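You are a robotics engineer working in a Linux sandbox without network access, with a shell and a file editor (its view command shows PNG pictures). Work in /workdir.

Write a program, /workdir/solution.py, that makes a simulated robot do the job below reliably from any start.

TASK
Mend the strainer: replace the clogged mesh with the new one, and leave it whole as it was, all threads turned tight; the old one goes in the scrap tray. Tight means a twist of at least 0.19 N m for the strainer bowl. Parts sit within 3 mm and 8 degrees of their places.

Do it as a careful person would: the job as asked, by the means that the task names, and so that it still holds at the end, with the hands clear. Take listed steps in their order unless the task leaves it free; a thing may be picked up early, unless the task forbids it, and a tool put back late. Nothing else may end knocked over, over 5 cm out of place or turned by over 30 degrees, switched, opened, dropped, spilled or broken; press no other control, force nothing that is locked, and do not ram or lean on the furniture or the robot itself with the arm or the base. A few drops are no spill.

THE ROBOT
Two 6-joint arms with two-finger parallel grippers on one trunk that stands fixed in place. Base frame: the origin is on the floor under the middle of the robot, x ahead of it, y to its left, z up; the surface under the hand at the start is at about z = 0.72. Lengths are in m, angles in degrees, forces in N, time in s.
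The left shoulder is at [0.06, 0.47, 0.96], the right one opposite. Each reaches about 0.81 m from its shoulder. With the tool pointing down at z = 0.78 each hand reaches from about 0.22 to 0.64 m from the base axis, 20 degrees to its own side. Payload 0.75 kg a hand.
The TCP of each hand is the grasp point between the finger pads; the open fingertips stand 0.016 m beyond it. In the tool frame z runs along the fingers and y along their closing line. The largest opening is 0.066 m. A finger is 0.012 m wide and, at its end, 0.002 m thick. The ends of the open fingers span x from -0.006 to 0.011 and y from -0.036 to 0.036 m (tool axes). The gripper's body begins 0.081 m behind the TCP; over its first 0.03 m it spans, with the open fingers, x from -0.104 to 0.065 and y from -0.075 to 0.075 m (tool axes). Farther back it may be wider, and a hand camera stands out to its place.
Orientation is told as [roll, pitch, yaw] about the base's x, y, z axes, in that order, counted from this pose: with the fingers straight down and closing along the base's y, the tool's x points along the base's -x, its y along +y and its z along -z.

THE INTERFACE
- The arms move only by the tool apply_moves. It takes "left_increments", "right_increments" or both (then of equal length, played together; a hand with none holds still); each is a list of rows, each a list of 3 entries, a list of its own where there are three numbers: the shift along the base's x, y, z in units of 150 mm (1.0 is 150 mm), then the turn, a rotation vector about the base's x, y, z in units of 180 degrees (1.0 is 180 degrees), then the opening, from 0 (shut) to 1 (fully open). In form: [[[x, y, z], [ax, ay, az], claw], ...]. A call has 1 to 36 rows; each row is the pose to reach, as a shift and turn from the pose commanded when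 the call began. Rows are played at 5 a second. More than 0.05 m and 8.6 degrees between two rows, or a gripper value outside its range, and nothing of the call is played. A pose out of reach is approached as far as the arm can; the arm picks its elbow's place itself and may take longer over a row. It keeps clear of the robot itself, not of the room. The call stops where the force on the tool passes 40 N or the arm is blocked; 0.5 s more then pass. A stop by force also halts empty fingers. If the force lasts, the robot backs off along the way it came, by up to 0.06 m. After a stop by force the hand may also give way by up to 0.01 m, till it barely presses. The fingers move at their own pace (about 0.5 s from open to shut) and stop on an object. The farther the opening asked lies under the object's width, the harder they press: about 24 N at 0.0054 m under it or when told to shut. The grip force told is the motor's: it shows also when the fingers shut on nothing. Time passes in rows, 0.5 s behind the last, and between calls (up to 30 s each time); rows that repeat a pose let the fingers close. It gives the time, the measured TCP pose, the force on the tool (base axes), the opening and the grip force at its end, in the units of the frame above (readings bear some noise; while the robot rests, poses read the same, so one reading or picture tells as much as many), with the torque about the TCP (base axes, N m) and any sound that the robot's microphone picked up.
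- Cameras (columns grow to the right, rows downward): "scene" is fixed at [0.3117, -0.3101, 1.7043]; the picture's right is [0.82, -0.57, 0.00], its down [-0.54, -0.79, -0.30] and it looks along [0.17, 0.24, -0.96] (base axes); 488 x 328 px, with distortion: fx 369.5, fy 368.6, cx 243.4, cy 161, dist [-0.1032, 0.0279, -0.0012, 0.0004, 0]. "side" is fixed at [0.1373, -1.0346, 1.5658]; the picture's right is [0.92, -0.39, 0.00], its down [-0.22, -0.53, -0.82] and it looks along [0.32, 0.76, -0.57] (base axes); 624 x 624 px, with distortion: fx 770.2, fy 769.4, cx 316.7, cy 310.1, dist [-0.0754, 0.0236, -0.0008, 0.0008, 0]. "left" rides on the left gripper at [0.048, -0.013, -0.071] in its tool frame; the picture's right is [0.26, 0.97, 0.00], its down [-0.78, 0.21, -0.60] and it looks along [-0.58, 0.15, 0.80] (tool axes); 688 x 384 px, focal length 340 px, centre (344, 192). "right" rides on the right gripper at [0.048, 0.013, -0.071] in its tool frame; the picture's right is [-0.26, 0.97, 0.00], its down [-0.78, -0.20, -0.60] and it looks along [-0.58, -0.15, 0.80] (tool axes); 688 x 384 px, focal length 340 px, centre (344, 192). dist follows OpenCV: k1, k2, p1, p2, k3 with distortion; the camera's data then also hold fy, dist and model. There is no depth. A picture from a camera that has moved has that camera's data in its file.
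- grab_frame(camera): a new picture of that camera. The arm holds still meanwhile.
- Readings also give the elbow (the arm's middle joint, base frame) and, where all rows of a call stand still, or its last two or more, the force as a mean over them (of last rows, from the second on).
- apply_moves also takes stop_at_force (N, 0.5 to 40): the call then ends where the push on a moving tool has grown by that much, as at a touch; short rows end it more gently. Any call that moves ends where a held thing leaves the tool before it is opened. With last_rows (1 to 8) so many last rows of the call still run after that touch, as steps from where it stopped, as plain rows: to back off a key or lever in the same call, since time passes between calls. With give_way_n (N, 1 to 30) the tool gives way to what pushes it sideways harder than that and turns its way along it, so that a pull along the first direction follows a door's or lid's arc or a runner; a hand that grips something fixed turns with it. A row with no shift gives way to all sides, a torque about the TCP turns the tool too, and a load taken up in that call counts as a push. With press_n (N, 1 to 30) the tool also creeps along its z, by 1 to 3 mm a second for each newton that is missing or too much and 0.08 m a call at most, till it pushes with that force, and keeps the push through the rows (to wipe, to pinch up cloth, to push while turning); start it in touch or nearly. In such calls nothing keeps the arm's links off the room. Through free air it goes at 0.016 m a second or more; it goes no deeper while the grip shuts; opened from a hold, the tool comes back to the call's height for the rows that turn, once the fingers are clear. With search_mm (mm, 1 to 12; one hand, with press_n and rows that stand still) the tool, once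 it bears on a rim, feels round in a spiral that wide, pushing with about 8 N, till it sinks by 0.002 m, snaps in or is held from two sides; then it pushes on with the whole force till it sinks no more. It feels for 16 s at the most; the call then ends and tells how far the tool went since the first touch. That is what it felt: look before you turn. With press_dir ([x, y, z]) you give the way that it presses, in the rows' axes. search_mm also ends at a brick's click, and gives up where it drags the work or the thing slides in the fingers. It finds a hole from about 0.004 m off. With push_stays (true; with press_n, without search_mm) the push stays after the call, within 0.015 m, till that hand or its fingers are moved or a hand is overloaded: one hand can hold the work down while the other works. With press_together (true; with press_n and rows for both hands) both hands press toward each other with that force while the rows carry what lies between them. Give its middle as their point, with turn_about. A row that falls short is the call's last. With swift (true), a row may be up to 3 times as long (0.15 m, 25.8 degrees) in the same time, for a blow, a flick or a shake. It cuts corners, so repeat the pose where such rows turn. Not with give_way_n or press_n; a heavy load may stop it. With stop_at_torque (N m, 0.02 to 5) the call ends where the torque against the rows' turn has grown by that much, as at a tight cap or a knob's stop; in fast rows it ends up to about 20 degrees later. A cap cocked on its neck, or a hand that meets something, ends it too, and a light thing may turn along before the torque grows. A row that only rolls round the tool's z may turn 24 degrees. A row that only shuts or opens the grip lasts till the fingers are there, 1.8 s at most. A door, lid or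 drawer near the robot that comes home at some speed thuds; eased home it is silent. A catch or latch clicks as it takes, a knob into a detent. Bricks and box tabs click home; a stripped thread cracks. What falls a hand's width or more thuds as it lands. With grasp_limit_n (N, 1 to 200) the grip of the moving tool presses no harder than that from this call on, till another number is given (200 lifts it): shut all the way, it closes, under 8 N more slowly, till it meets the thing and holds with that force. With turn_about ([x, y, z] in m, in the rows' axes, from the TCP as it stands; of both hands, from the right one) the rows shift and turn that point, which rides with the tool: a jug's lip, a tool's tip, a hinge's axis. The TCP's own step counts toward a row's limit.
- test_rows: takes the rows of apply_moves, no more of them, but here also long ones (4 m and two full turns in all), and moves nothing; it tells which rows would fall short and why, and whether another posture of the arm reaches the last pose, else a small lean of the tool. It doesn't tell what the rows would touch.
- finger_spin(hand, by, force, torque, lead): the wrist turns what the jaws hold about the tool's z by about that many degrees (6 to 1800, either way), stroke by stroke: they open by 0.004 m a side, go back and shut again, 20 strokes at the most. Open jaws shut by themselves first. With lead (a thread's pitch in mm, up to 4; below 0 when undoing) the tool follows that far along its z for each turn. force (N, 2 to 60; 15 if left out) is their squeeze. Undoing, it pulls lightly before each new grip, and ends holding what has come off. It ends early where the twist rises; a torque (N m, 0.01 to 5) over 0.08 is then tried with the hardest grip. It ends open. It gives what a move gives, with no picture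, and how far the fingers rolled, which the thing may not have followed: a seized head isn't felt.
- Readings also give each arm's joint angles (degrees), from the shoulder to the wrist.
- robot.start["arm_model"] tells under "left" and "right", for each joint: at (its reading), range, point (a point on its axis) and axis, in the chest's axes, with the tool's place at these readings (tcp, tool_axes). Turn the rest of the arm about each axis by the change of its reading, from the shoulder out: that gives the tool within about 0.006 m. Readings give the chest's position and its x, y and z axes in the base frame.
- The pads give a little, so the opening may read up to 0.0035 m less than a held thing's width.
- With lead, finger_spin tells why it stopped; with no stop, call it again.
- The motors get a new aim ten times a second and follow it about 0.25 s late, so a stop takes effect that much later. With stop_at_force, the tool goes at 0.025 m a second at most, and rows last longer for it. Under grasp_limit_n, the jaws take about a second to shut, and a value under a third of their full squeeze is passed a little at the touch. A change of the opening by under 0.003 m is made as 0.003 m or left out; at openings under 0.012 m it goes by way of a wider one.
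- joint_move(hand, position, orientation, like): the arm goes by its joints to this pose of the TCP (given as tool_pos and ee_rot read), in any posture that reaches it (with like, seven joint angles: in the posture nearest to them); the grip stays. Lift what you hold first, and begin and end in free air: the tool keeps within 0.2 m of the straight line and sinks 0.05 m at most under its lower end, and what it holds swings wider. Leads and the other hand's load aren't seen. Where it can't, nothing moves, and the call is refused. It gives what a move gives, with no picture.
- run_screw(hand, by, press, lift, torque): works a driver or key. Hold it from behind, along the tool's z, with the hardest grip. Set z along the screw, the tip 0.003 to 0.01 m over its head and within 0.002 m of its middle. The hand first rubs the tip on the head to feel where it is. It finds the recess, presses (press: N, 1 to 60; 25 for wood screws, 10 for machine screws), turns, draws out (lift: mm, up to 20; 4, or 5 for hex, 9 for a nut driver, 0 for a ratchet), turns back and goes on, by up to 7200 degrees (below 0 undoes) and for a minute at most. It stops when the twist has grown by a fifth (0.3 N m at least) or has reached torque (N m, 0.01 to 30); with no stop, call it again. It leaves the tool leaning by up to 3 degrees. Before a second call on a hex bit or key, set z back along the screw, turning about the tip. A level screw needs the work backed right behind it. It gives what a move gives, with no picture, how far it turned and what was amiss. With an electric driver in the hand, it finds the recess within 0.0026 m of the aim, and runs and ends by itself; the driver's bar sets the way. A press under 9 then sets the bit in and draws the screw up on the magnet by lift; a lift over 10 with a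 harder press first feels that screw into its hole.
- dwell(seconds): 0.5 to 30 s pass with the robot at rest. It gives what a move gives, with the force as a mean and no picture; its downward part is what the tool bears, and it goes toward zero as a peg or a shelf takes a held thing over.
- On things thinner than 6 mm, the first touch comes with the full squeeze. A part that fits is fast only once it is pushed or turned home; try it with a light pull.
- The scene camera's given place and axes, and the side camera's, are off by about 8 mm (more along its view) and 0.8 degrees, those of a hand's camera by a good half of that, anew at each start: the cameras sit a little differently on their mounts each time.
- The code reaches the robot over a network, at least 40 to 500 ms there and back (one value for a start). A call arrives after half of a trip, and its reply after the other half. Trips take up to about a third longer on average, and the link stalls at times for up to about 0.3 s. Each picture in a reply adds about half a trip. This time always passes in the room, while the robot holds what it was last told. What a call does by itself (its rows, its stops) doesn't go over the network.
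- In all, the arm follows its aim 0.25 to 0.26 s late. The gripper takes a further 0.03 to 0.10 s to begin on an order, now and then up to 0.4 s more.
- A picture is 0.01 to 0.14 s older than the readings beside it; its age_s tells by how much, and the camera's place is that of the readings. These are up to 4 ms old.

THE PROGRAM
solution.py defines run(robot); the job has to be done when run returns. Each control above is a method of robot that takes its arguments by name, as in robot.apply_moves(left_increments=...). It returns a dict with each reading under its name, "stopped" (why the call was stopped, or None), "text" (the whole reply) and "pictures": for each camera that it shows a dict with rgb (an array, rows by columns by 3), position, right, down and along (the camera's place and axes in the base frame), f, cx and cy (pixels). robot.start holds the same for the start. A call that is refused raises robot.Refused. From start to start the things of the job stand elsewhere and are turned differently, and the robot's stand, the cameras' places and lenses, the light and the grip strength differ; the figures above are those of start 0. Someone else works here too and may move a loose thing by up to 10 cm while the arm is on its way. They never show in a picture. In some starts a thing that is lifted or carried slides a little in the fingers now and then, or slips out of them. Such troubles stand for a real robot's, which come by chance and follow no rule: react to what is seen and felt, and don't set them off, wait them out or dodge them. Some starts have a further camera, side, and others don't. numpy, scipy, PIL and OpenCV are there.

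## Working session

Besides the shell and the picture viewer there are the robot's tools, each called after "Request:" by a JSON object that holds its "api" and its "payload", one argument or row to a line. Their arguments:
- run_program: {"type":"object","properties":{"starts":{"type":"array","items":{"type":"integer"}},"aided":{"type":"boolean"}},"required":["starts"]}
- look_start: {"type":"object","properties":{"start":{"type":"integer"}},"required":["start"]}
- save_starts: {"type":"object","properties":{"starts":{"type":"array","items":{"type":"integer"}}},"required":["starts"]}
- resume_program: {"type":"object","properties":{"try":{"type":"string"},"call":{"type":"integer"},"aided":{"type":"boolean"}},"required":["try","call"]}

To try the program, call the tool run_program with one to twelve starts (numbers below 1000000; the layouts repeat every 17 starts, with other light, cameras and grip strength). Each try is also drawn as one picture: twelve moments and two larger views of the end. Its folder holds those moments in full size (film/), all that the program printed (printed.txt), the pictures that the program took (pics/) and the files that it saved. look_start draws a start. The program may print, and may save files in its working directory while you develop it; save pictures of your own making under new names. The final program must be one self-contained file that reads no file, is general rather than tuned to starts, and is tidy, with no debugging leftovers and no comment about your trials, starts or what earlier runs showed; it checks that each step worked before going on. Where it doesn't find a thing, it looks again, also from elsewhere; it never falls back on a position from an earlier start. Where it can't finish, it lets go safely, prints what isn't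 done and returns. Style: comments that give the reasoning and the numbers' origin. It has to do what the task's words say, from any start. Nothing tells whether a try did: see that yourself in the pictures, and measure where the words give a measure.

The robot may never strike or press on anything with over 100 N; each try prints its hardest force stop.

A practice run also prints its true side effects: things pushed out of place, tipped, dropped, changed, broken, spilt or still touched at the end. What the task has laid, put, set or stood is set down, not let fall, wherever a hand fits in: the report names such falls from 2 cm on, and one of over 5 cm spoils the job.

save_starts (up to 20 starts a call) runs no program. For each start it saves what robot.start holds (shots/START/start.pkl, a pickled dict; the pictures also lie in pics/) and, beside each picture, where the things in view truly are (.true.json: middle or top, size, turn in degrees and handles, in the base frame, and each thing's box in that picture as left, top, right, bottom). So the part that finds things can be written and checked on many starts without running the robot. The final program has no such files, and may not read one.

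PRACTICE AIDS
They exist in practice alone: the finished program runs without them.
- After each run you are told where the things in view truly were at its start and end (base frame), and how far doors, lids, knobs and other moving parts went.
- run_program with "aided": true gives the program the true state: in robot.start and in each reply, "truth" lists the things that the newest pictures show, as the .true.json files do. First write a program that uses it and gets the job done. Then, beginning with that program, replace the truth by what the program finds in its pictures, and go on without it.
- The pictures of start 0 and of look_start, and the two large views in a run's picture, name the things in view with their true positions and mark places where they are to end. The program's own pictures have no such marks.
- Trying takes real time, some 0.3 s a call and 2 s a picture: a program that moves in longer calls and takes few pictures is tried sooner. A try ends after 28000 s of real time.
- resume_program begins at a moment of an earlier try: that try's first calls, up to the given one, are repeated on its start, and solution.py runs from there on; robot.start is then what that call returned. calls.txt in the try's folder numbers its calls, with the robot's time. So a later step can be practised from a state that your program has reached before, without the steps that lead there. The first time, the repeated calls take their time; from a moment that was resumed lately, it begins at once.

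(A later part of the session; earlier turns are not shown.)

```bash
cd /workdir; sed -n 331,650p src/e_job.py
```

```text
        self.approach(part, grip)
        self.shut(part)
        self.part = part
        self.held = self.first_held = np.linalg.inv(grip)
        self.last_seen = self.bench.poses.pop(part)[:3, 3]
        start = arm.pose
        rise = self.bench.headroom(hand_solids(self.width) + self.load(), 0.015)(start)
        self.check(arm.move(shifted(start, 0.014 * UP), pace=0.005, free=False))
        if part is BOWL and arm.pose[2, 3] < start[2, 3] + 0.003:
            self.recover()
            self.unscrew()
            raise Mishap("the bowl's thread still held it")
        self.check(arm.move(arm.drawn_in(shifted(start, UP * max(rise, 0.03)), LONGEST_REACH), pace=0.012))
        self.feel(self.look())

    def bring(self, spots, tilt, in_tray=False, short=0.0):
        """Carry the part till it hangs over one of spots(arm), or `short` of it; gives the pose that it is to have."""
        arm, part = self.arm, self.part
        for _ in range(5):
            goal = self.placing(arm, part, self.held, spots(arm), tilt, arm.roll(arm.pose))
            if goal is None:
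                raise Mishap(f"the {part.name} cannot be set down as it is held")
            headroom = self.bench.headroom(hand_solids(self.width) + self.load(), 0.015)
            ground = self.bench.headroom(self.load(), 0)
            # It is carried no higher than it must be: 0.02 m over the board.
            path = arm.route(goal @ np.linalg.inv(self.held), lambda pose: max(headroom(pose), ground(pose) + 0.02))
            if path[0][2, 3] > arm.pose[2, 3] + 0.005:
                self.check(arm.move(path[0], pace=0.01))
            self.check(arm.move(*[pose for pose in path if np.linalg.norm((pose - path[-1])[:2, 3]) >= short][1:] or path[:1], pace=0.014))
            view = self.look()
            self.feel(view)
            if in_tray and not self.see_tray(view):
                self.check(arm.move(arm.drawn_in(shifted(arm.pose, 0.1 * UP))))
                if not self.see_tray(self.look()):
                    raise Mishap("the tray is not where it was")
            if np.linalg.norm((spots(arm) - part.middle(goal))[:, :2], axis=1).min() < 0.02:
                return goal
        raise Mishap(f"the place for the {part.name} keeps changing")

    def let_go(self, goal):
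        """Open, go up, and see whether the part stays at the goal."""
        arm, part = self.arm, self.part
        self.check(arm.set_claw(1.0))
        self.bench.poses[part], self.part = goal, None
        self.check(arm.move(self.above(part, arm.pose), pace=0.008))
        if not self.track(part, self.look()):
            raise Mishap(f"the {part.name} did not stay as it was put")

    def set_down(self, spots, tilt=0, in_tray=False):
        goal = self.bring(spots, tilt, in_tray)
        tool = goal @ np.linalg.inv(self.held)
        self.check(self.arm.move(shifted(tool, 0.006 * UP), pace=0.006))
        # The soft arm takes up 3 mm too much without harm, and the height is known to that.
        self.check(self.arm.move(shifted(tool, -0.003 * UP), pace=0.003, free=False))
        self.let_go(self.part.resting(np.r_[goal[:2, 3], self.bench.ground(goal[:3, 3])], 0, 0) if 0 < abs(tilt) < 50 else goal)

    def check_grip(self):
        """A part that has slid or turned far in the fingers is better set down and taken anew."""
        moved = np.linalg.inv(self.first_held) @ self.held
        pad = apply(np.linalg.inv(self.held), PAD)
        if np.linalg.norm(apply(moved, pad) - pad) > 0.012 or tilt_of(moved) > 12:
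            raise Mishap(f"the {self.part.name} has slid in the fingers")

    def level_over_seat(self):
        """The height of the held part's foot, once it is found to be upright on the strainer's axis."""
        pose = self.arm.pose @ self.held
        if np.linalg.norm((pose - self.bench.stand)[:2, 3]) > 0.009 or tilt_of(pose) > 12:
            raise Mishap(f"the {self.part.name} hangs askew over the strainer")
        return pose[2, 3]

    def insert(self):
        """Put the part in the hand into its seat. It has 2 to 3 mm of play at the rim."""
        arm, part = self.arm, self.part
        # Hanging lower than thought it would hit the strainer, so it halts just clear of that.
        for short in (part.radius + 0.03, 0):
            self.check_grip()
            axes = self.bring(self.seating(part), 0, short=short)[:3, :3]
        tool = lambda z, aside=0: frame(self.bench.axis(z) + aside, axes) @ np.linalg.inv(self.held)
        self.check(arm.settle(tool(self.level_over_seat())))
        for aside in np.vstack([np.zeros((2, 3)), ring(0.002, 0, 5)]):
            self.check(arm.move(tool(part.rim + 0.005, aside), pace=0.006))
            self.feel(self.look())
            self.level_over_seat()
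            self.check(arm.settle(tool(part.rim + 0.003, aside)))
            # Friction may leave the hand 0.008 m short; on the rim, the soft arm presses with 4 N.
            self.check(arm.move(tool(part.rim - 0.015, aside), pace=0.002, free=False))
            self.feel(self.look())
            # The bowl stands round the mesh even on the rim, so that it may be let go there too.
            if self.level_over_seat() < part.rim + (0.006 if part is BOWL else -0.003):
                self.check(arm.move(tool(part.seat - 0.002, aside), pace=0.003, free=False))
                return self.let_go(frame(self.bench.axis(part.seat), axes))
            arm.doubt_kit(0.0005, 0)
        raise Mishap(f"the {part.name} does not go in")

    def seating(self, part):
        return lambda arm: [self.bench.axis(part.seat)]

    def parking(self, part, near, lies=False):
        return lambda arm: self.bench.free_spots(part, near, np.hypot(part.radius, lies * part.height / 2), arm.shoulder)

    def recover(self):
        """After a mishap: set down what is held, open the hand and raise it."""
        arm, part = self.arm, self.part
        if part and arm.opening >= self.width - 0.004:
            pose = arm.pose @ self.held
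            if np.linalg.norm(pose[:3, 3] - self.last_seen) > 0.008:
                lies = tilt_of(pose) > 50
                try:
                    return self.set_down(self.parking(part, pose[:3, 3], lies), 90 * lies)
                except (Mishap, Trouble):
                    if self.part:
                        # No good place is within reach, so it goes down on whatever is under it.
                        drop = self.bench.headroom(hand_solids(self.width) + self.load(), 0)(arm.pose)
                        arm.move(shifted(arm.pose, UP * min(drop, 0)), pace=0.006, free=False)
            else:
                self.bench.poses[part] = pose
        if self.part:
            self.last_seen, self.part = arm.pose[:3, 3], None
        arm.set_claw(1.0)
        arm.move(arm.drawn_in(shifted(arm.pose, 0.04 * UP)), pace=0.01, free=False)
        arm.doubt_kit(0.003, 0.001)

    def carry(self, part, spots, put, done):
        """Take a part to one of spots(arm) and put() it there, till done() holds for what is seen."""
        sure, failed = self.bench.on_strainer(part), []
        for _ in range(10):
            try:
                if not sure:
                    self.find(part)
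                if done():
                    return
                pose = self.bench.poses[part]
                lies = tilt_of(pose) >= 25
                direct = not lies and self.plan(part, spots, failed)
                # What lies, or cannot go straight to its place, is first stood up on the board.
                places = self.parking(part, pose[:3, 3] if lies else self.bench.axis(0), lies)
                way = direct or self.plan(part, places, failed)
                if not way:
                    self.make_room(part)
                    continue
                arm, grip, tilt = way
                failed.append(self.bench.poses[part] @ grip)
                self.use(arm)
                self.take(part, grip)
                put() if direct else self.set_down(places, tilt)
                failed.pop()
                sure = True
            except Mishap as mishap:
                print(f"Trying again: {mishap}.")
                self.recover()
                sure = False
        raise Trouble(f"the {part.name} could not be put in its place")

    def make_room(self, part):
        """Move away the nearest loose part that may keep the hand from this one."""
        poses, spot = self.bench.poses, part.middle(self.bench.poses[part])
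        distance = lambda other: np.linalg.norm((other.middle(poses[other]) - spot)[:2])
        others = [other for other in (BOWL, NEW_MESH) if other is not part and other in poses
                  and not self.bench.on_strainer(other) and distance(other) < 0.14]
        if not others:
            raise Trouble(f"no hand gets at the {part.name} where it is")
        other = min(others, key=distance)
        spots = self.parking(other, np.array([-0.06, spot[1] - 0.3 * np.sign(spot[1]), 0]))
        self.carry(other, spots, lambda: self.set_down(spots), lambda: distance(other) > 0.14 and tilt_of(poses[other]) < 25)

    def park(self, part):
        spots = self.parking(part, self.bench.axis(0) + 0.05 * unit(self.nearest_arms(np.zeros(3))[0].shoulder * [0, 1, 0]))
        self.carry(part, spots, lambda: self.set_down(spots),
                   lambda: not self.bench.on_strainer(part) and tilt_of(self.bench.poses[part]) < 25)

    def scrap(self, part):
        self.find_tray()
        spots = lambda arm: self.bench.tray[:3, 3] + np.vstack([TRAY_Z * UP, ring(0.015, TRAY_Z, 4)])
        self.carry(part, spots, lambda: self.set_down(spots, in_tray=True),
                   lambda: within(TRAY, self.bench.tray, part.middle(self.bench.poses[part]), -0.012))

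    def seat(self, part):
        def done():
            pose = self.bench.poses[part]
            off = pose[:3, 3] - self.bench.axis(part.seat)
            return tilt_of(pose) < 8 and np.hypot(*off[:2]) < 0.004 and abs(off[2]) < 0.003
        self.carry(part, self.seating(part), self.insert, done)

    # ---- the thread

    def strokes(self):
        """The arm, grip and swing to either side with which the bowl is turned.

        Where upright fingers do not reach, they lean, and the hand goes round on a cone.
        """
        for lean in (0, 8, 12, 16, 20, 25, 30):
            for arm in self.nearest_arms(self.bench.axis(NECK_Z)):
                grip, foot = grip_pose(BOWL.holds[0][0], lean), self.bench.axis(BOWL.seat)
                for swing in range(150, 59, -10):
                    tools = [frame(foot, rotation(UP * np.radians(arm.heading(foot) + side * swing))) @ grip for side in (1, -1)]
                    if all(arm.reaches(tool) for tool in tools):
                        return arm, grip, swing
        raise Trouble("no hand reaches the bowl to turn it")

    def swing(self, pose, angle, climb=0.0, **options):
        """Carry the hand from this pose round the strainer's axis; returns the pose aimed at."""
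        shares = np.linspace(0, 1, int(abs(angle) / 7.5) + 2)[1:]
        path = [shifted(turned(pose, UP * np.radians(angle * share), self.bench.axis(0)), UP * climb * share) for share in shares]
        self.arm.follow(path, free=self.arm.claw > 0, **options)
        return path[-1]

    def twist_felt(self):
        """The twist against closing, as the mean of two readings."""
        replies = self.arm.reply, self.robot.dwell(seconds=0.5)
        return -np.mean([reply[self.arm.name + "_moment"] for reply in replies], 0) @ self.arm.pose[:3, 2]

    def turn_bowl(self, way, fast):
        """Undo the bowl (way 1) or close it (-1), stroke by stroke; returns whether it came tight."""
        arm, grip, swing = self.strokes()
        self.use(arm)
        self.width, heading = BOWL.holds[0][1], arm.heading(self.bench.axis(0))
        # How far the bowl stands over its tight height follows from how far it has been turned.
        level = lambda: np.clip((BOWL_TIGHT_Z if way > 0 else BOWL.seat) + way * PITCH * self.turned / 360, BOWL_TIGHT_Z, BOWL.seat)
        tool = lambda roll: frame(self.bench.axis(level()), rotation(UP * np.radians(heading + roll))) @ grip
        self.travel(self.above(BOWL, tool(0)))
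        self.look()
        self.check(arm.move(self.above(BOWL, tool(0)), tool(0), pace=0.008))
        roll, drags, twist = 0, [], 0
        while twist < TIGHT_TWIST and self.turned < (UNDO_TURN if way > 0 else LONGEST_TURN):
            self.swing(tool(roll), -way * swing - roll)
            self.check(arm.reply)
            roll = -way * swing
            self.look()
            self.check(arm.settle(tool(roll)))
            self.shut(BOWL)
            pose = arm.pose
            while way * roll < swing and twist < TIGHT_TWIST:
                # Near the end of the thread it goes in steps of 5 degrees, and 2 once the twist rises.
                step = 2 if twist > 0.15 else max(5, fast * (FREE_TURN - self.turned))
                angle, z = min(swing - way * roll, 2 * swing if way > 0 else step), level()
                roll, self.turned = roll + way * angle, self.turned + angle
                pose = self.swing(pose, way * angle, level() - z, **({"stop_at_torque": 0.4} if way < 0 and angle > 5 else {}))
                if arm.reply["stopped"] or arm.opening < self.width - 0.003:
                    self.turned -= angle
                    raise Mishap(arm.reply["stopped"] or "the bowl slipped in the fingers")
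                if way < 0:
                    # What the wrist reads while the thread runs free is its own friction.
                    drags.append(self.twist_felt())
                    twist = drags[-1] - np.clip(np.percentile(drags, 25), 0.03, 0.15)
            self.check(arm.set_claw(1.0))
            arm.doubt_kit(0.001, 0.0003)
            self.look()
        self.swing(tool(roll), -roll)
        self.bench.poses[BOWL] = frame(self.bench.axis(level()))
        self.check(arm.move(self.above(BOWL, tool(0)), pace=0.01))
        return twist >= TIGHT_TWIST

    def work_thread(self, way):
        """Turn the bowl all the way; returns whether it came tight, and whether it is seen to be down."""
        self.turned = 0
        for attempt in range(5):
            try:
                tight = self.turn_bowl(way, fast=attempt == 0)
                if not self.track(BOWL, self.look()):
                    self.find(BOWL)
                down = self.bench.poses[BOWL][2, 3] < (BOWL_TIGHT_Z + BOWL.seat) / 2
                return tight, down and self.bench.on_strainer(BOWL)
            except Mishap as mishap:
                print(f"Trying again: {mishap}.")
                self.recover()
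                self.find(BOWL)
                if not self.bench.on_strainer(BOWL):
                    return False, False
        raise Trouble("the bowl cannot be turned")

    def unscrew(self):
        if all(self.work_thread(1)[1] for _ in range(3)):
            raise Trouble("the bowl's thread does not come undone")

    def close(self):
        """Put the bowl on and screw it down; if its thread does not take, begin anew."""
        for _ in range(3):
            self.seat(BOWL)
            if all(self.work_thread(-1)):
                return
            print("Trying again: the bowl did not come down tight.")
            if self.bench.on_strainer(BOWL):
                self.unscrew()
                self.park(BOWL)
        raise Trouble("the bowl's thread does not come tight")


def run(robot):
    job = Job(robot)
    steps = [("find the kit", job.find_kit),
             ("unscrew the bowl", job.unscrew),
             ("take the bowl off", lambda: job.park(BOWL)),
             ("take the plug off", lambda: job.park(PLUG)),
             ("put the clogged mesh in the scrap tray", lambda: job.scrap(OLD_MESH)),
             ("put the new mesh in", lambda: job.seat(NEW_MESH)),
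             ("put the plug back", lambda: job.seat(PLUG)),
             ("screw the bowl back on tight", job.close),
             ("see that the clogged mesh is still in the tray", lambda: job.scrap(OLD_MESH)),
             ("draw the hand back", job.rest)]
    failures = (Trouble, Mishap, robot.Refused)
    try:
        while steps:
            steps[0][1]()
            steps.pop(0)
        print("The strainer is mended.")
    except failures as failure:
        print(f"Giving up: {failure}. Not done: {'; '.join(name for name, _ in steps)}.")
        for step in (job.recover, job.rest) if job.arm else ():
            try:
                step()
            except failures as failure:
                print(f"The hand could not be drawn back: {failure}.")
```

```bash
cd /workdir; cat tools/dev.py; cat tools/x_drop.py; cat tools/ev.sh tools/vw.py tools/pv.py; cat tools/wrapper.txt; cat /tmp/p1.py
```

```text
# development wrapper: runs the real program, logs what it does beside the truth (never fed back)
import sys,time,traceback,pickle,numpy as np,cv2
sys.path.insert(0,'/workdir/tools')
from devlog import Logged,LOG
import prog as P
TN={'bowl':'strainer bowl','plug':'mesh plug','clogged mesh':'clogged mesh','new mesh':'new mesh'}
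VIEWS=[]; G={}
f=lambda a,k=1e3:'['+' '.join('%.1f'%(x*k) for x in np.ravel(a))+']'
def S(): 
    t=G['rb'].truth.get('strainer kit board'); return (np.array(t['centre'])-[.04,0,0])*[1,1,0] if t else None
def true(part):
    t=G['rb'].truth.get(TN[part.name])
    return (np.array(t['centre'])-S(),t['tilt']) if t and S() is not None else (None,None)
def cmp(part,pose):
    c,t=true(part); m=part.middle(pose)
    return f"at {f(m)} tilt {P.tilt_of(pose):.0f}"+(f" err {f(m-c)} truetilt {t}" if c is not None else '')
def wrap(cls,name,after=None,before=None):
    g=getattr(cls,name)
    def h(self,*a,**k):
        if before: before(self,*a,**k)
        r=g(self,*a,**k)
        if after: after(self,r,*a,**k)
        return r
    setattr(cls,name,h)
def caller(n=3): return sys._getframe(n).f_code.co_name
def looked(j,v):
    a=j.arm; t=G['rb'].truth.get('strainer stand'); st=''
    if t and S() is not None: st=f" true {f((np.array(t['centre'])-S())[:2])} {t['yaw']}"
    print(f"look#{len(VIEWS)} c{G['rb'].n} {caller()} {a.name} {v.fit.good.sum()}/{len(v.fit.good)} {'ok' if v.fit.sound else 'UNSOUND'} chg {f(P.gap(G['p0'],a.pose)[:3])} stand {f(a.errors[P.STAND][:2])}{st}")
    pic=dict(v.picture); pic['rgb']=cv2.imencode('.jpg',pic['rgb'],[1,97,cv2.IMWRITE_JPEG_SAMPLING_FACTOR,cv2.IMWRITE_JPEG_SAMPLING_FACTOR_444])[1]
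    VIEWS.append(dict(picture=pic,pose=v.pose,tool=a.pose,opening=a.opening,wood=v.wood,hand=a.name,tag=caller(),truth=dict(G['rb'].truth),S=S(),part=j.part and j.part.name,held=j.held,stand=j.bench.stand,tray=j.bench.tray,poses={p.name:q for p,q in j.bench.poses.items()},mount=a.mount,fits=[],errors=a.errors.copy(),cov=a.covariance.copy(),angles=a.angles,kit=getattr(v.fit,'debug',None)))
def fitted(p,fit,view,*a,**k):
    if VIEWS and caller(4)!='search': VIEWS[-1]['fits'].append((p.name,fit.pose,fit.merit,getattr(fit,'debug',None)))
    G['merits']=G.get('merits',[])[-1:]+[round(float(fit.merit),2)]
def searched(p,fits,*a):
    for fit in fits[:1]: print(f"  search {p.name} merit {fit.merit:.2f}",cmp(p,fit.pose)); VIEWS[-1]['fits'].append((p.name,fit.pose,fit.merit,getattr(fit,'debug',None)))
wrap(P.Job,'look',looked,lambda j:G.update(p0=j.arm.pose))
wrap(P.Part,'fit',fitted); wrap(P.Part,'search',searched)
wrap(P.Job,'track',lambda j,r,p,v:print(f"  track {p.name} {r} {G['merits'][-1]}",cmp(p,j.bench.poses[p])))
def felt(j,r,v):
    d=np.linalg.norm((j.held-G['h0'])[:3,3]); now=j.arm.pose@j.held
    best=min(VIEWS[-1]['fits'],key=lambda x:np.abs(x[1]-now).sum()); VIEWS[-1]['fits']=[best]; VIEWS[-1]['held']=j.held
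    print(f"  feel {j.part.name} {'SLID' if d>.006 else 'slid'} {d*1e3:.1f} share {(best[3][1]>.25).mean() if best[3] else 0:.2f}",cmp(j.part,now))
wrap(P.Job,'feel',felt,lambda j,v:G.update(h0=j.held))
wrap(P.Job,'see_tray',lambda j,r,v:print('  tray',r,j.bench.tray is not None and f(j.bench.tray[:2,3]),'true',S() is not None and 'scrap tray' in G['rb'].truth and f((G['rb'].truth['scrap tray']['centre']-S())[:2])))
wrap(P.Job,'plan',lambda j,r,p,s,fl:print(f"PLAN {p.name} {r[0].name} lean {P.angle_between(r[1][:3,2],-P.UP):.0f} roll {r[0].roll(j.bench.poses[p]@r[1]):.0f} tilt {r[2]:.0f} spot {f(s(r[0])[0])}" if r else f"PLAN {p.name} NONE"))
wrap(P.Job,'search',lambda j,r,p,v:r and print(f"  FOUND {p.name}",cmp(p,j.bench.poses[p])))
wrap(P.Job,'work_thread',lambda j,r,w:print(f"THREAD {w} {r} turned {j.turned}"))
wrap(P.Job,'strokes',lambda j,r:print(f"STROKES {r[0].name} lean {P.angle_between(r[1][:3,2],-P.UP):.0f} swing {r[2]}"))
wrap(P.Job,'twist_felt',lambda j,r:print(f"  twist {r:.2f}"))
wrap(P.Job,'shut',lambda j,r,p:print(f"  shut {j.arm.opening}"))
wrap(P.Job,'parking',lambda j,r,*a:pickle.dump(j.bench.bare,open('bare.pkl','wb')))
def followed(a,r,poses,**k):
    print(f"    go c{G['rb'].n} t{r['time_s']:.0f} {caller(4)} {f(poses[-1][:3,3])} miss {f(P.gap(poses[-1],a.pose)[:3])} F {f(a.force,1)} w {a.opening} st {a.stretch(poses[-1]):.3f} lag {f(np.degrees(a.aim-a.angles)[:3],1)}",('STOP '+r['stopped']) if r['stopped'] else '',*[l[:150] for l in r['text'].split('\n') if any(w in l for w in('ound','thud','crack','click','short'))])
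wrap(P.Arm,'follow',followed)
def run(robot,main=None):
    G['rb']=rb=Logged(robot); t0=time.process_time()
    try: (main or P.run)(rb)
    except Exception: print('CRASH',traceback.format_exc()[-1500:])
    finally:
        print('END cpu %.0f'%(time.process_time()-t0),'calls',rb.n,'views',len(VIEWS)); pickle.dump(VIEWS,open('views.pkl','wb')); pickle.dump(LOG,open('log.pkl','wb')); print('\n'*2600)
# development only: injects drops and high grips to exercise the recovery paths
import sys,numpy as np, dev, prog as P
S={}
def setup(rb,pdrop,pslide,most):
    S.update(rng=np.random.default_rng(int(rb.start['pictures']['right']['rgb'].sum())+S.get('salt',0)),n=0)
    init=P.Job.__init__
    def I(j,r): init(j,r); S['job']=j
    P.Job.__init__=I
    follow=P.Arm.follow
    def F(a,poses,**k):
        j=S['job']; who=sys._getframe(2).f_code.co_name
        if j.part and who in('take','bring') and S['n']<most and S['rng'].random()<pdrop and k.get('free',True):
            S['n']+=1; i=S['rng'].integers(len(poses))+1; follow(a,poses[:i],**k)
            print('INJECT drop',j.part.name,who,dev.f((a.pose@j.held)[:3,3])); a.set_claw(1.0); return a.set_claw(0.0)
        return follow(a,poses,**k)
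    P.Arm.follow=F
    approach=P.Job.approach
    def A(j,part,grip):
        approach(j,part,grip)
        if part is not P.PLUG and S['n']<most and S['rng'].random()<pslide and P.tilt_of(j.bench.poses[part])<25:
            S['n']+=1; d=S['rng'].uniform(.012,.028); print('INJECT slide',part.name,'%.0f'%(d*1e3)); j.arm.settle(P.shifted(j.arm.pose,d*P.UP))
    P.Job.approach=A
def make(pdrop,pslide,most,salt=0):
    def main(rb): S['salt']=salt; setup(rb,pdrop,pslide,most); P.run(rb)
    return lambda robot: dev.run(robot,main)
#!/bin/bash
for d in /workdir/runs/$1_*; do echo "## $(basename $d)"; sed -e 's/  */ /g' -e 's/\[ /[/g' -e 's/ \]/]/g' -e 's/array//g' $d/printed.txt | grep -E "${2:-EVENT |TROUBLE|Error|FINAL|TIGHT}" | cut -c1-${3:-220}; done
# usage: vw.py run scale cols idx...   (fits drawn: green found, red not)
import sys; sys.path.insert(0,'/workdir/tools')
from vis import *
d=glob.glob(f'/workdir/runs/{sys.argv[1]}*')[0]
V=pickle.load(open(d+'/views.pkl','rb')); sc=float(sys.argv[2]); cols=int(sys.argv[3])
ims=[]
for i in sys.argv[4:]:
    v=V[int(i)]; rgb=cv2.imdecode(v['picture']['rgb'],1)
    im=cv2.resize(np.ascontiguousarray(rgb[:,:,::-1]),None,fx=sc,fy=sc,interpolation=cv2.INTER_CUBIC if sc>=1 else cv2.INTER_AREA)
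    t=i+' '+v['tag']
    for name,pose,merit,dbg in v['fits'][-1:]:
        t+=f' {name} {merit:.2f}'
        if dbg is not None:
            for p,w in zip(*dbg): cv2.circle(im,tuple(((p+.5)*sc).astype(int)),2,(0,255,0) if w>.25 else (0,0,255),-1)
    cv2.putText(im,t,(5,20),0,.6,(0,255,255),2); ims.append(im)
tile(ims,cols)
# load recorded views as program objects
import sys,glob,pickle,numpy as np,cv2
sys.path.insert(0,'/workdir/tools')
import prog as P
PARTS={p.name:p for p in (P.BOWL,P.PLUG,P.OLD_MESH,P.NEW_MESH)}
TN={'bowl':'strainer bowl','plug':'mesh plug','clogged mesh':'clogged mesh','new mesh':'new mesh'}
def load(pat):
    for d in sorted(glob.glob('/workdir/runs/%s*'%pat)):
        for i,v in enumerate(pickle.load(open(d+'/views.pkl','rb'))): v['id']=d.split('/')[-1]+'#%d'%i; yield v
def view(v):
    pic=dict(v['picture']); pic['rgb']=cv2.imdecode(pic['rgb'],1)
    w=P.View(pic,v['pose'],v['wood']); w.hide([P.apply(v['tool'],f) for f in P.finger_solids(v['opening'])]); return w
def bench(v):
    b=P.Bench(); b.stand=v['stand']; b.tray=v['tray']; b.poses={PARTS[n]:p for n,p in v['poses'].items()}; return b
def true(v,n):
    t=v['truth'].get(TN[n]); return (np.array(t['centre'])-v['S'],t['tilt']) if t else (None,None)
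def show(w,fit,txt,sc=1,crop=None):
    im=cv2.resize(np.ascontiguousarray(w.picture['rgb'][:,:,::-1]),None,fx=sc,fy=sc,interpolation=cv2.INTER_CUBIC)
    if getattr(fit,'debug',None) is not None:
        for p,q in zip(*fit.debug): cv2.circle(im,tuple(((p+.5)*sc).astype(int)),1,(0,255,0) if q>.25 else (0,0,255),-1)
        if crop:
            c=np.clip((fit.debug[0].mean(0)*sc).astype(int),crop,np.array(im.shape[1::-1])-crop); im=im[c[1]-crop:c[1]+crop,c[0]-crop:c[0]+crop].copy()
    cv2.putText(im,txt,(3,14),0,.45,(0,255,255),1); return im
def upgrade(v):
    """older recordings: fill in what the newer ones hold"""
    if 'wood' in v: return v
    T=v['truth']; v['S']=(np.array(T['strainer kit board']['centre'])-[.04,0,0])*[1,1,0]
    v['picture']=dict(v['picture']); w=P.View(v['picture'],v['pose']); w.hide([P.apply(v['tool'],f) for f in P.finger_solids(v['opening'])])
    px=w.project(P.level_grid(np.r_[P.BOARD[:2],P.BOARD_Z],P.BOARD[2:],.01)); rgb=P.sample(w.image,px)[w.shows(px)]; rgb=rgb[P.colour_gap(w.colours(rgb),*P.WOOD)<6]
    v['wood']=np.median(rgb,0) if len(rgb)>30 else w.wood; v['picture']['rgb']=cv2.imencode('.png',v['picture']['rgb'])[1]
    v['stand']=np.eye(4); v['tray']=P.frame([.07,-.25,0]); v['poses']={}; v['part']=None; return v
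import sys; sys.path.insert(0,'/workdir/tools')
from dev import run
import sys,time; sys.path.insert(0,'/workdir/tools')
from pv import *
P.Arm.find_mount=lambda s,p:None
class R: start=pickle.load(open('/workdir/shots/0/start.pkl','rb'))
LAY={0:(.513,-.08),1:(.413,-.03),2:(.463,-.08),3:(.413,-.13),9:(.463,-.03),10:(.463,.07)}
bare=pickle.load(open('/workdir/runs/027_start136/bare.pkl','rb'))
def job(l):
    j=P.Job(R)
    for a in j.arms: a.into_kit=P.frame([-LAY[l][0],-LAY[l][1],0])
    j.bench.tray=P.frame([.07,-.25,0]); j.bench.bare=bare.copy(); return j
def fake_carry(j,log):
    def carry(part,spots,put,done):
        for _ in range(6):
            if done(): return
            pose=j.bench.poses[part]; lies=P.tilt_of(pose)>=25
            direct=not lies and j.plan(part,spots,[])
            places=j.parking(part,pose[:3,3] if lies else j.bench.axis(0),lies)
            way=direct or j.plan(part,places,[])
            if not way: log.append('ROOM'); j.make_room(part); continue
            arm,grip,tilt=way; take=j.bench.poses.pop(part)@grip
            goal=j.placing(arm,part,np.linalg.inv(grip),(spots if direct else places)(arm),tilt,arm.roll(take))
            if 0<abs(tilt)<50: goal=part.resting(np.r_[goal[:2,3],P.BOARD_Z],0,0)
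            j.bench.poses[part]=goal
            log.append('%s%s:%s%.0f/%.0f%s(%.0f,%.0f)'%('' if direct else '*',part.name[:3],arm.name[0],P.angle_between(grip[:3,2],-P.UP),arm.roll(take),' t%.0f'%tilt if tilt else '',*goal[:2,3]*1e3))
        raise P.Trouble('loop')
    j.carry=carry; j.find_tray=lambda:None
def free(j,part,pose):
    c=P.apply(pose,part.cloud); o=j.bench.obstacles(part)
    return np.linalg.norm(c[:,None,:2]-o[:,:2],axis=2).min()>.004 and (j.bench.ground(c)==j.bench.ground(part.middle(pose))).all() and P.within(P.TABLE,np.eye(4),c).all() and np.hypot(*part.middle(pose)[:2])>.05
if __name__=='__main__':
  for l in LAY:
    j=job(l); log=[]; fake_carry(j,log); j.bench.poses[P.NEW_MESH]=P.frame([.05,.22,P.BOARD_Z]); t=time.time()
    try: j.park(P.BOWL); j.park(P.PLUG); j.scrap(P.OLD_MESH); j.seat(P.NEW_MESH); j.seat(P.PLUG); j.seat(P.BOWL)
    except P.Trouble as e: log.append('FAIL '+str(e))
    print(l,'%.1fs'%(time.time()-t),*log)
```

```bash
cd /workdir; ls runs/035_start238 runs/035_start238/film; grep -n "" runs/035_start238/printed.txt | grep -v "twist\|STROKES" | cut -c1-190 | sed -n 95,175p
```

```text
runs/035_start238:
bare.pkl
calls.txt
film
film.png
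log.pkl
pics
printed.txt
solution.py
views.pkl

runs/035_start238/film:
00_0s.png
01_28s.png
02_84s.png
03_116s.png
04_169s.png
05_213s.png
06_308s.png
07_383s.png
08_542s.png
09_679s.png
10_895s.png
11_950s.png
96:look#25 c107 turn_bowl right 150/150 ok chg [-0.0 -0.4 0.0] stand [-1.0 -1.4] true [0.0 0.0] -90.0
97:    go c108 t308 swing [0.2 -1.8 852.9] miss [1.3 0.9 1.1] F [7.3 7.2 0.5] w 0.0657 st 0.584 lag [0.0 -1.8 -0.4] 
98:look#26 c109 turn_bowl right 48/48 ok chg [0.0 -0.4 -0.3] stand [-1.0 -1.3] true [0.0 0.0] -90.0
99:    go c110 t311 move [0.2 -1.7 852.9] miss [0.5 0.5 1.6] F [-3.6 -2.8 -1.3] w 0.0657 st 0.584 lag [0.0 -1.8 -0.4] 
100:    go c111 t313 move [0.2 -1.7 852.9] miss [0.1 1.1 0.5] F [-0.5 -1.5 -1.5] w 0.0657 st 0.584 lag [0.0 -1.8 -0.6] 
101:    go c112 t315 move [0.2 -1.7 852.9] miss [-0.4 1.1 -0.2] F [3.8 3.6 0.3] w 0.0657 st 0.584 lag [-0.1 -1.8 -0.3] 
102:    go c113 t317 move [0.2 -1.7 852.9] miss [-0.7 -0.2 1.2] F [-7.3 -5.6 -2.0] w 0.0657 st 0.584 lag [-0.1 -1.7 -0.4] 
103:  shut 0.0477
104:    go c115 t325 swing [-1.0 -0.4 854.4] miss [0.0 0.1 2.2] F [3.2 2.1 -1.0] w 0.0477 st 0.585 lag [-0.1 -1.7 -0.2] 
105:look#27 c117 turn_bowl right 148/148 ok chg [-0.3 -0.4 0.3] stand [-1.0 -1.5] true [0.0 0.0] -90.0
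106:    go c118 t333 swing [0.2 -1.9 852.9] miss [1.1 0.1 5.8] F [-10.0 -8.7 -1.8] w 0.0657 st 0.584 lag [0.0 -1.4 -0.0] 
107:look#28 c119 turn_bowl right 54/54 ok chg [0.2 -0.4 -0.0] stand [-1.0 -1.4] true [0.0 0.0] -90.0
108:    go c120 t336 move [0.2 -1.9 852.9] miss [-0.4 -0.9 1.8] F [-7.8 -8.1 -1.8] w 0.0657 st 0.584 lag [0.1 -1.5 -0.2] 
109:    go c121 t338 move [0.2 -1.9 852.9] miss [-1.8 -1.5 -1.7] F [-5.0 -4.4 -1.6] w 0.0657 st 0.584 lag [-0.0 -1.4 -0.9] 
110:    go c122 t340 move [0.2 -1.9 852.9] miss [-0.6 -1.0 -3.9] F [-4.7 -4.8 -1.8] w 0.0657 st 0.584 lag [0.0 -1.7 -0.4] 
111:    go c123 t343 move [0.2 -1.9 852.9] miss [0.4 -0.2 -2.2] F [8.6 7.3 0.4] w 0.0657 st 0.584 lag [-0.0 -1.9 0.1] 
112:  shut 0.0479
113:    go c125 t351 swing [-1.1 0.3 850.7] miss [-0.6 0.1 -0.1] F [11.9 7.8 5.1] w 0.0479 st 0.584 lag [-0.1 -1.2 -1.1] 
114:look#29 c127 turn_bowl right 150/150 ok chg [0.2 -0.5 0.2] stand [-0.9 -1.6] true [0.0 0.0] -90.0
115:    go c128 t357 swing [0.0 -0.8 852.9] miss [-0.8 -3.1 -0.4] F [-4.4 -4.3 -0.9] w 0.0658 st 0.564 lag [0.0 -1.2 -1.1] 
116:    go c129 t361 move [0.0 -0.8 910.4] miss [0.0 -0.4 -2.3] F [-6.6 -4.5 -2.7] w 0.0658 st 0.575 lag [-0.1 -1.8 -0.1] 
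117:look#30 c130 work_thread right 86/86 ok chg [-0.6 0.0 0.2] stand [-0.8 -1.8] true [0.0 0.0] -90.0
118:  track bowl True 0.84 at [-3.2 -2.9 835.9] tilt 0 err [-3.2 -2.9 -1.1] truetilt 0
119:THREAD 1 (False, np.False_) turned 1320
120:PLAN bowl right lean 12 roll -158 tilt 0 spot [2.0 -130.0 732.0]
121:    go c131 t364 move [-0.6 -1.1 927.3] miss [0.2 -0.4 -0.8] F [6.5 5.8 1.3] w 0.0658 st 0.581 lag [0.0 -1.5 -0.6] 
122:    go c133 t377 move [-5.5 -6.9 908.2] miss [-1.4 -1.4 -3.3] F [-5.8 -4.5 -2.6] w 0.0658 st 0.567 lag [0.0 -1.6 -0.8] 
123:look#31 c134 approach right 142/142 ok chg [0.0 -0.5 -0.5] stand [-0.7 -1.5] true [0.0 0.0] -90.0
124:  track bowl True 0.82 at [-0.5 -1.4 836.4] tilt 0 err [-0.5 -1.4 -0.6] truetilt 0
125:    go c135 t381 move [-2.8 -5.4 851.4] miss [0.3 -1.4 -3.1] F [9.4 6.9 0.5] w 0.0658 st 0.559 lag [0.1 -1.9 -0.4] 
126:    go c136 t383 move [-2.8 -5.4 851.4] miss [-0.4 0.2 2.5] F [-7.6 -6.0 -1.3] w 0.0658 st 0.559 lag [0.0 -1.4 -0.6] 
127:    go c137 t386 move [-2.8 -5.4 851.4] miss [0.3 0.4 2.5] F [-1.5 -1.1 0.4] w 0.0658 st 0.559 lag [0.0 -1.4 -0.4] 
128:    go c138 t388 move [-2.8 -5.4 851.4] miss [-0.2 0.1 -0.5] F [0.4 0.6 -0.9] w 0.0658 st 0.559 lag [-0.0 -1.8 -0.4] 
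129:  shut 0.049
130:    go c140 t392 move [-3.1 -4.8 865.1] miss [0.5 0.4 1.2] F [7.5 6.1 0.0] w 0.049 st 0.561 lag [0.1 -1.6 -0.4] 
131:    go c141 t396 move [-3.1 -4.8 939.2] miss [-0.1 0.2 -2.7] F [-5.4 -5.7 -3.9] w 0.049 st 0.579 lag [0.0 -1.9 -0.5] 
132:look#32 c142 take right 109/109 ok chg [-1.1 0.4 0.6] stand [-0.7 -1.2] true [0.0 0.0] -90.0
133:  feel bowl slid 0.2 share 0.80 at [-1.9 -0.3 921.9] tilt 0 err [-1.9 -1.3 -1.1] truetilt 0
134:    go c143 t399 move [-4.3 -4.2 944.4] miss [0.2 0.1 -1.5] F [-1.9 -1.2 -2.5] w 0.049 st 0.581 lag [-0.1 -1.7 -0.8] 
135:    go c144 t405 move [-1.1 -133.4 858.3] miss [0.7 -0.8 -2.2] F [8.2 3.8 0.2] w 0.049 st 0.491 lag [0.0 -1.7 -0.5] 
136:look#33 c145 bring right 123/124 ok chg [2.1 -0.2 1.0] stand [-0.7 -1.1] true [0.0 0.0] -90.0
137:  feel bowl slid 0.2 share 0.89 at [4.9 -131.1 841.8] tilt 0 err [-0.1 -1.1 0.8] truetilt 0
138:    go c146 t409 move [-1.2 -133.4 797.5] miss [0.1 0.6 -0.1] F [1.4 0.5 -1.8] w 0.049 st 0.480 lag [-0.1 -1.6 -0.3] 
139:    go c147 t412 move [-1.2 -133.4 788.5] miss [0.5 1.2 4.3] F [-6.8 -2.6 -0.7] w 0.049 st 0.480 lag [-0.1 -0.9 -0.6] 
140:    go c149 t417 move [-0.3 -132.1 848.6] miss [2.0 0.0 3.2] F [2.9 1.1 0.4] w 0.066 st 0.486 lag [0.0 -1.3 -0.2] 
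141:look#34 c150 let_go right 156/156 ok chg [-0.3 0.2 -1.1] stand [-0.8 -0.8] true [0.0 0.0] -90.0
142:  track bowl True 0.92 at [2.7 -128.2 777.1] tilt 0 err [0.7 -1.2 1.1] truetilt 0
143:PLAN plug right lean 18 roll -158 tilt 0 spot [-62.0 -130.0 732.0]
144:    go c151 t420 move [1.4 -131.9 865.3] miss [2.3 1.3 2.2] F [6.1 3.4 0.7] w 0.066 st 0.490 lag [-0.0 -1.5 -0.2] 
145:    go c152 t425 move [-3.4 -5.4 892.8] miss [-0.4 0.7 2.2] F [-7.0 -5.1 -2.2] w 0.066 st 0.547 lag [-0.1 -1.7 -0.2] 
146:look#35 c153 approach right 187/187 ok chg [0.1 0.1 -1.0] stand [-0.7 -0.8] true [0.0 0.0] -90.0
147:  track plug True 0.87 at [-0.8 -1.0 853.0] tilt 0 err [-0.8 -1.0 1.0] truetilt 0
148:    go c154 t429 move [-3.4 -5.6 869.2] miss [-0.8 -0.5 1.0] F [1.4 0.5 -1.0] w 0.066 st 0.541 lag [-0.0 -1.6 -0.4] 
149:    go c155 t431 move [-3.4 -5.6 869.2] miss [0.4 0.1 0.2] F [6.4 5.0 0.3] w 0.066 st 0.541 lag [-0.1 -1.7 -0.2] 
150:  shut 0.0135
151:    go c157 t436 move [-4.2 -5.5 883.6] miss [-0.3 0.4 3.1] F [1.9 2.7 0.8] w 0.0135 st 0.545 lag [-0.1 -1.3 -0.4] 
152:    go c158 t438 move [-4.2 -5.5 899.6] miss [0.2 0.2 2.9] F [5.9 4.7 1.2] w 0.0135 st 0.548 lag [-0.1 -1.4 -0.3] 
153:look#36 c159 take right 139/142 ok chg [0.1 -0.2 0.0] stand [-0.7 -0.8] true [0.0 0.0] -90.0
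154:  feel plug slid 0.8 share 1.00 at [-1.8 -1.4 886.1] tilt 0 err [-0.8 -1.4 0.1] truetilt 1
155:    go c160 t445 move [-50.4 -103.5 819.7] miss [0.2 0.4 -0.5] F [3.3 1.8 -1.4] w 0.0135 st 0.437 lag [-0.1 -1.3 -0.5] 
156:INJECT drop plug bring [-47.8 -98.8 790.2]
157:Trying again: the plug slipped out of the fingers.
158:    go c164 t453 move [-50.5 -103.3 860.2] miss [1.9 0.4 0.7] F [3.0 1.6 0.3] w 0.066 st 0.444 lag [-0.0 -1.4 -0.0] 
159:    go c165 t457 move [-91.2 -136.3 911.8] miss [1.4 1.2 1.4] F [0.9 1.7 -1.7] w 0.066 st 0.370 lag [-0.0 -1.1 -0.3] 
160:look#37 c166 survey right 120/130 ok chg [-0.2 0.0 -0.1] stand [-0.6 -0.8] true [0.0 0.0] -90.0
161:  search plug merit 1.00 at [-52.6 -108.1 744.5] tilt 0 err [-0.6 -1.1 0.5] truetilt 0
162:    go c167 t464 move [-119.8 -102.5 919.1] miss [-1.3 -1.8 -0.2] F [-3.7 -2.9 -2.6] w 0.066 st 0.372 lag [0.1 -0.8 -0.6] 
163:look#38 c168 survey right 106/111 ok chg [0.3 0.1 0.1] stand [-0.2 -1.0] true [0.0 0.0] -90.0
164:  FOUND plug at [-52.3 -107.9 744.1] tilt 0 err [-0.3 -0.9 0.1] truetilt 0
165:    go c169 t471 move [18.7 -265.0 911.8] miss [1.1 0.8 -1.5] F [4.6 1.1 0.4] w 0.066 st 0.414 lag [-0.2 -1.3 0.0] 
166:look#39 c170 survey right 164/166 ok chg [-0.1 1.4 -0.4] stand [-0.4 0.5] true [0.0 0.0] -90.0
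167:  tray True [68.0 -248.0] true [70.0 -250.0]
168:PLAN clogged mesh right lean 12 roll -158 tilt 0 spot [68.0 -248.0 736.0]
169:    go c171 t478 move [-2.7 -3.5 875.9] miss [-1.9 -2.0 -5.8] F [-6.8 -3.7 -2.7] w 0.066 st 0.563 lag [0.1 -1.6 -0.9] 
170:look#40 c172 approach right 172/180 ok chg [0.5 0.5 0.5] stand [-0.5 0.5] true [0.0 0.0] -90.0
171:  track clogged mesh True 0.8 at [-0.9 0.3 814.5] tilt 0 err [0.1 0.3 -0.5] truetilt 0
172:    go c173 t482 move [-3.2 -3.7 822.8] miss [-1.6 2.2 1.0] F [-1.4 -0.9 -1.3] w 0.066 st 0.553 lag [-0.1 -1.3 -0.3] 
173:    go c174 t485 move [-3.2 -3.7 822.8] miss [-1.2 -1.2 -0.6] F [-5.9 -3.3 -0.9] w 0.066 st 0.553 lag [-0.0 -1.3 -0.4] 
174:    go c175 t487 move [-3.2 -3.7 822.8] miss [-1.5 -1.5 -0.7] F [-5.7 -4.4 -1.4] w 0.066 st 0.553 lag [0.0 -1.3 -0.3] 
175:    go c176 t489 move [-3.2 -3.7 822.8] miss [-0.5 -0.6 0.3] F [1.7 2.1 -0.5] w 0.066 st 0.553 lag [-0.0 -1.4 0.0] 
176:    go c177 t491 move [-3.2 -3.7 822.8] miss [-0.3 -0.4 0.1] F [-1.8 -0.8 -0.3] w 0.066 st 0.553 lag [0.0 -1.4 -0.0] 
```

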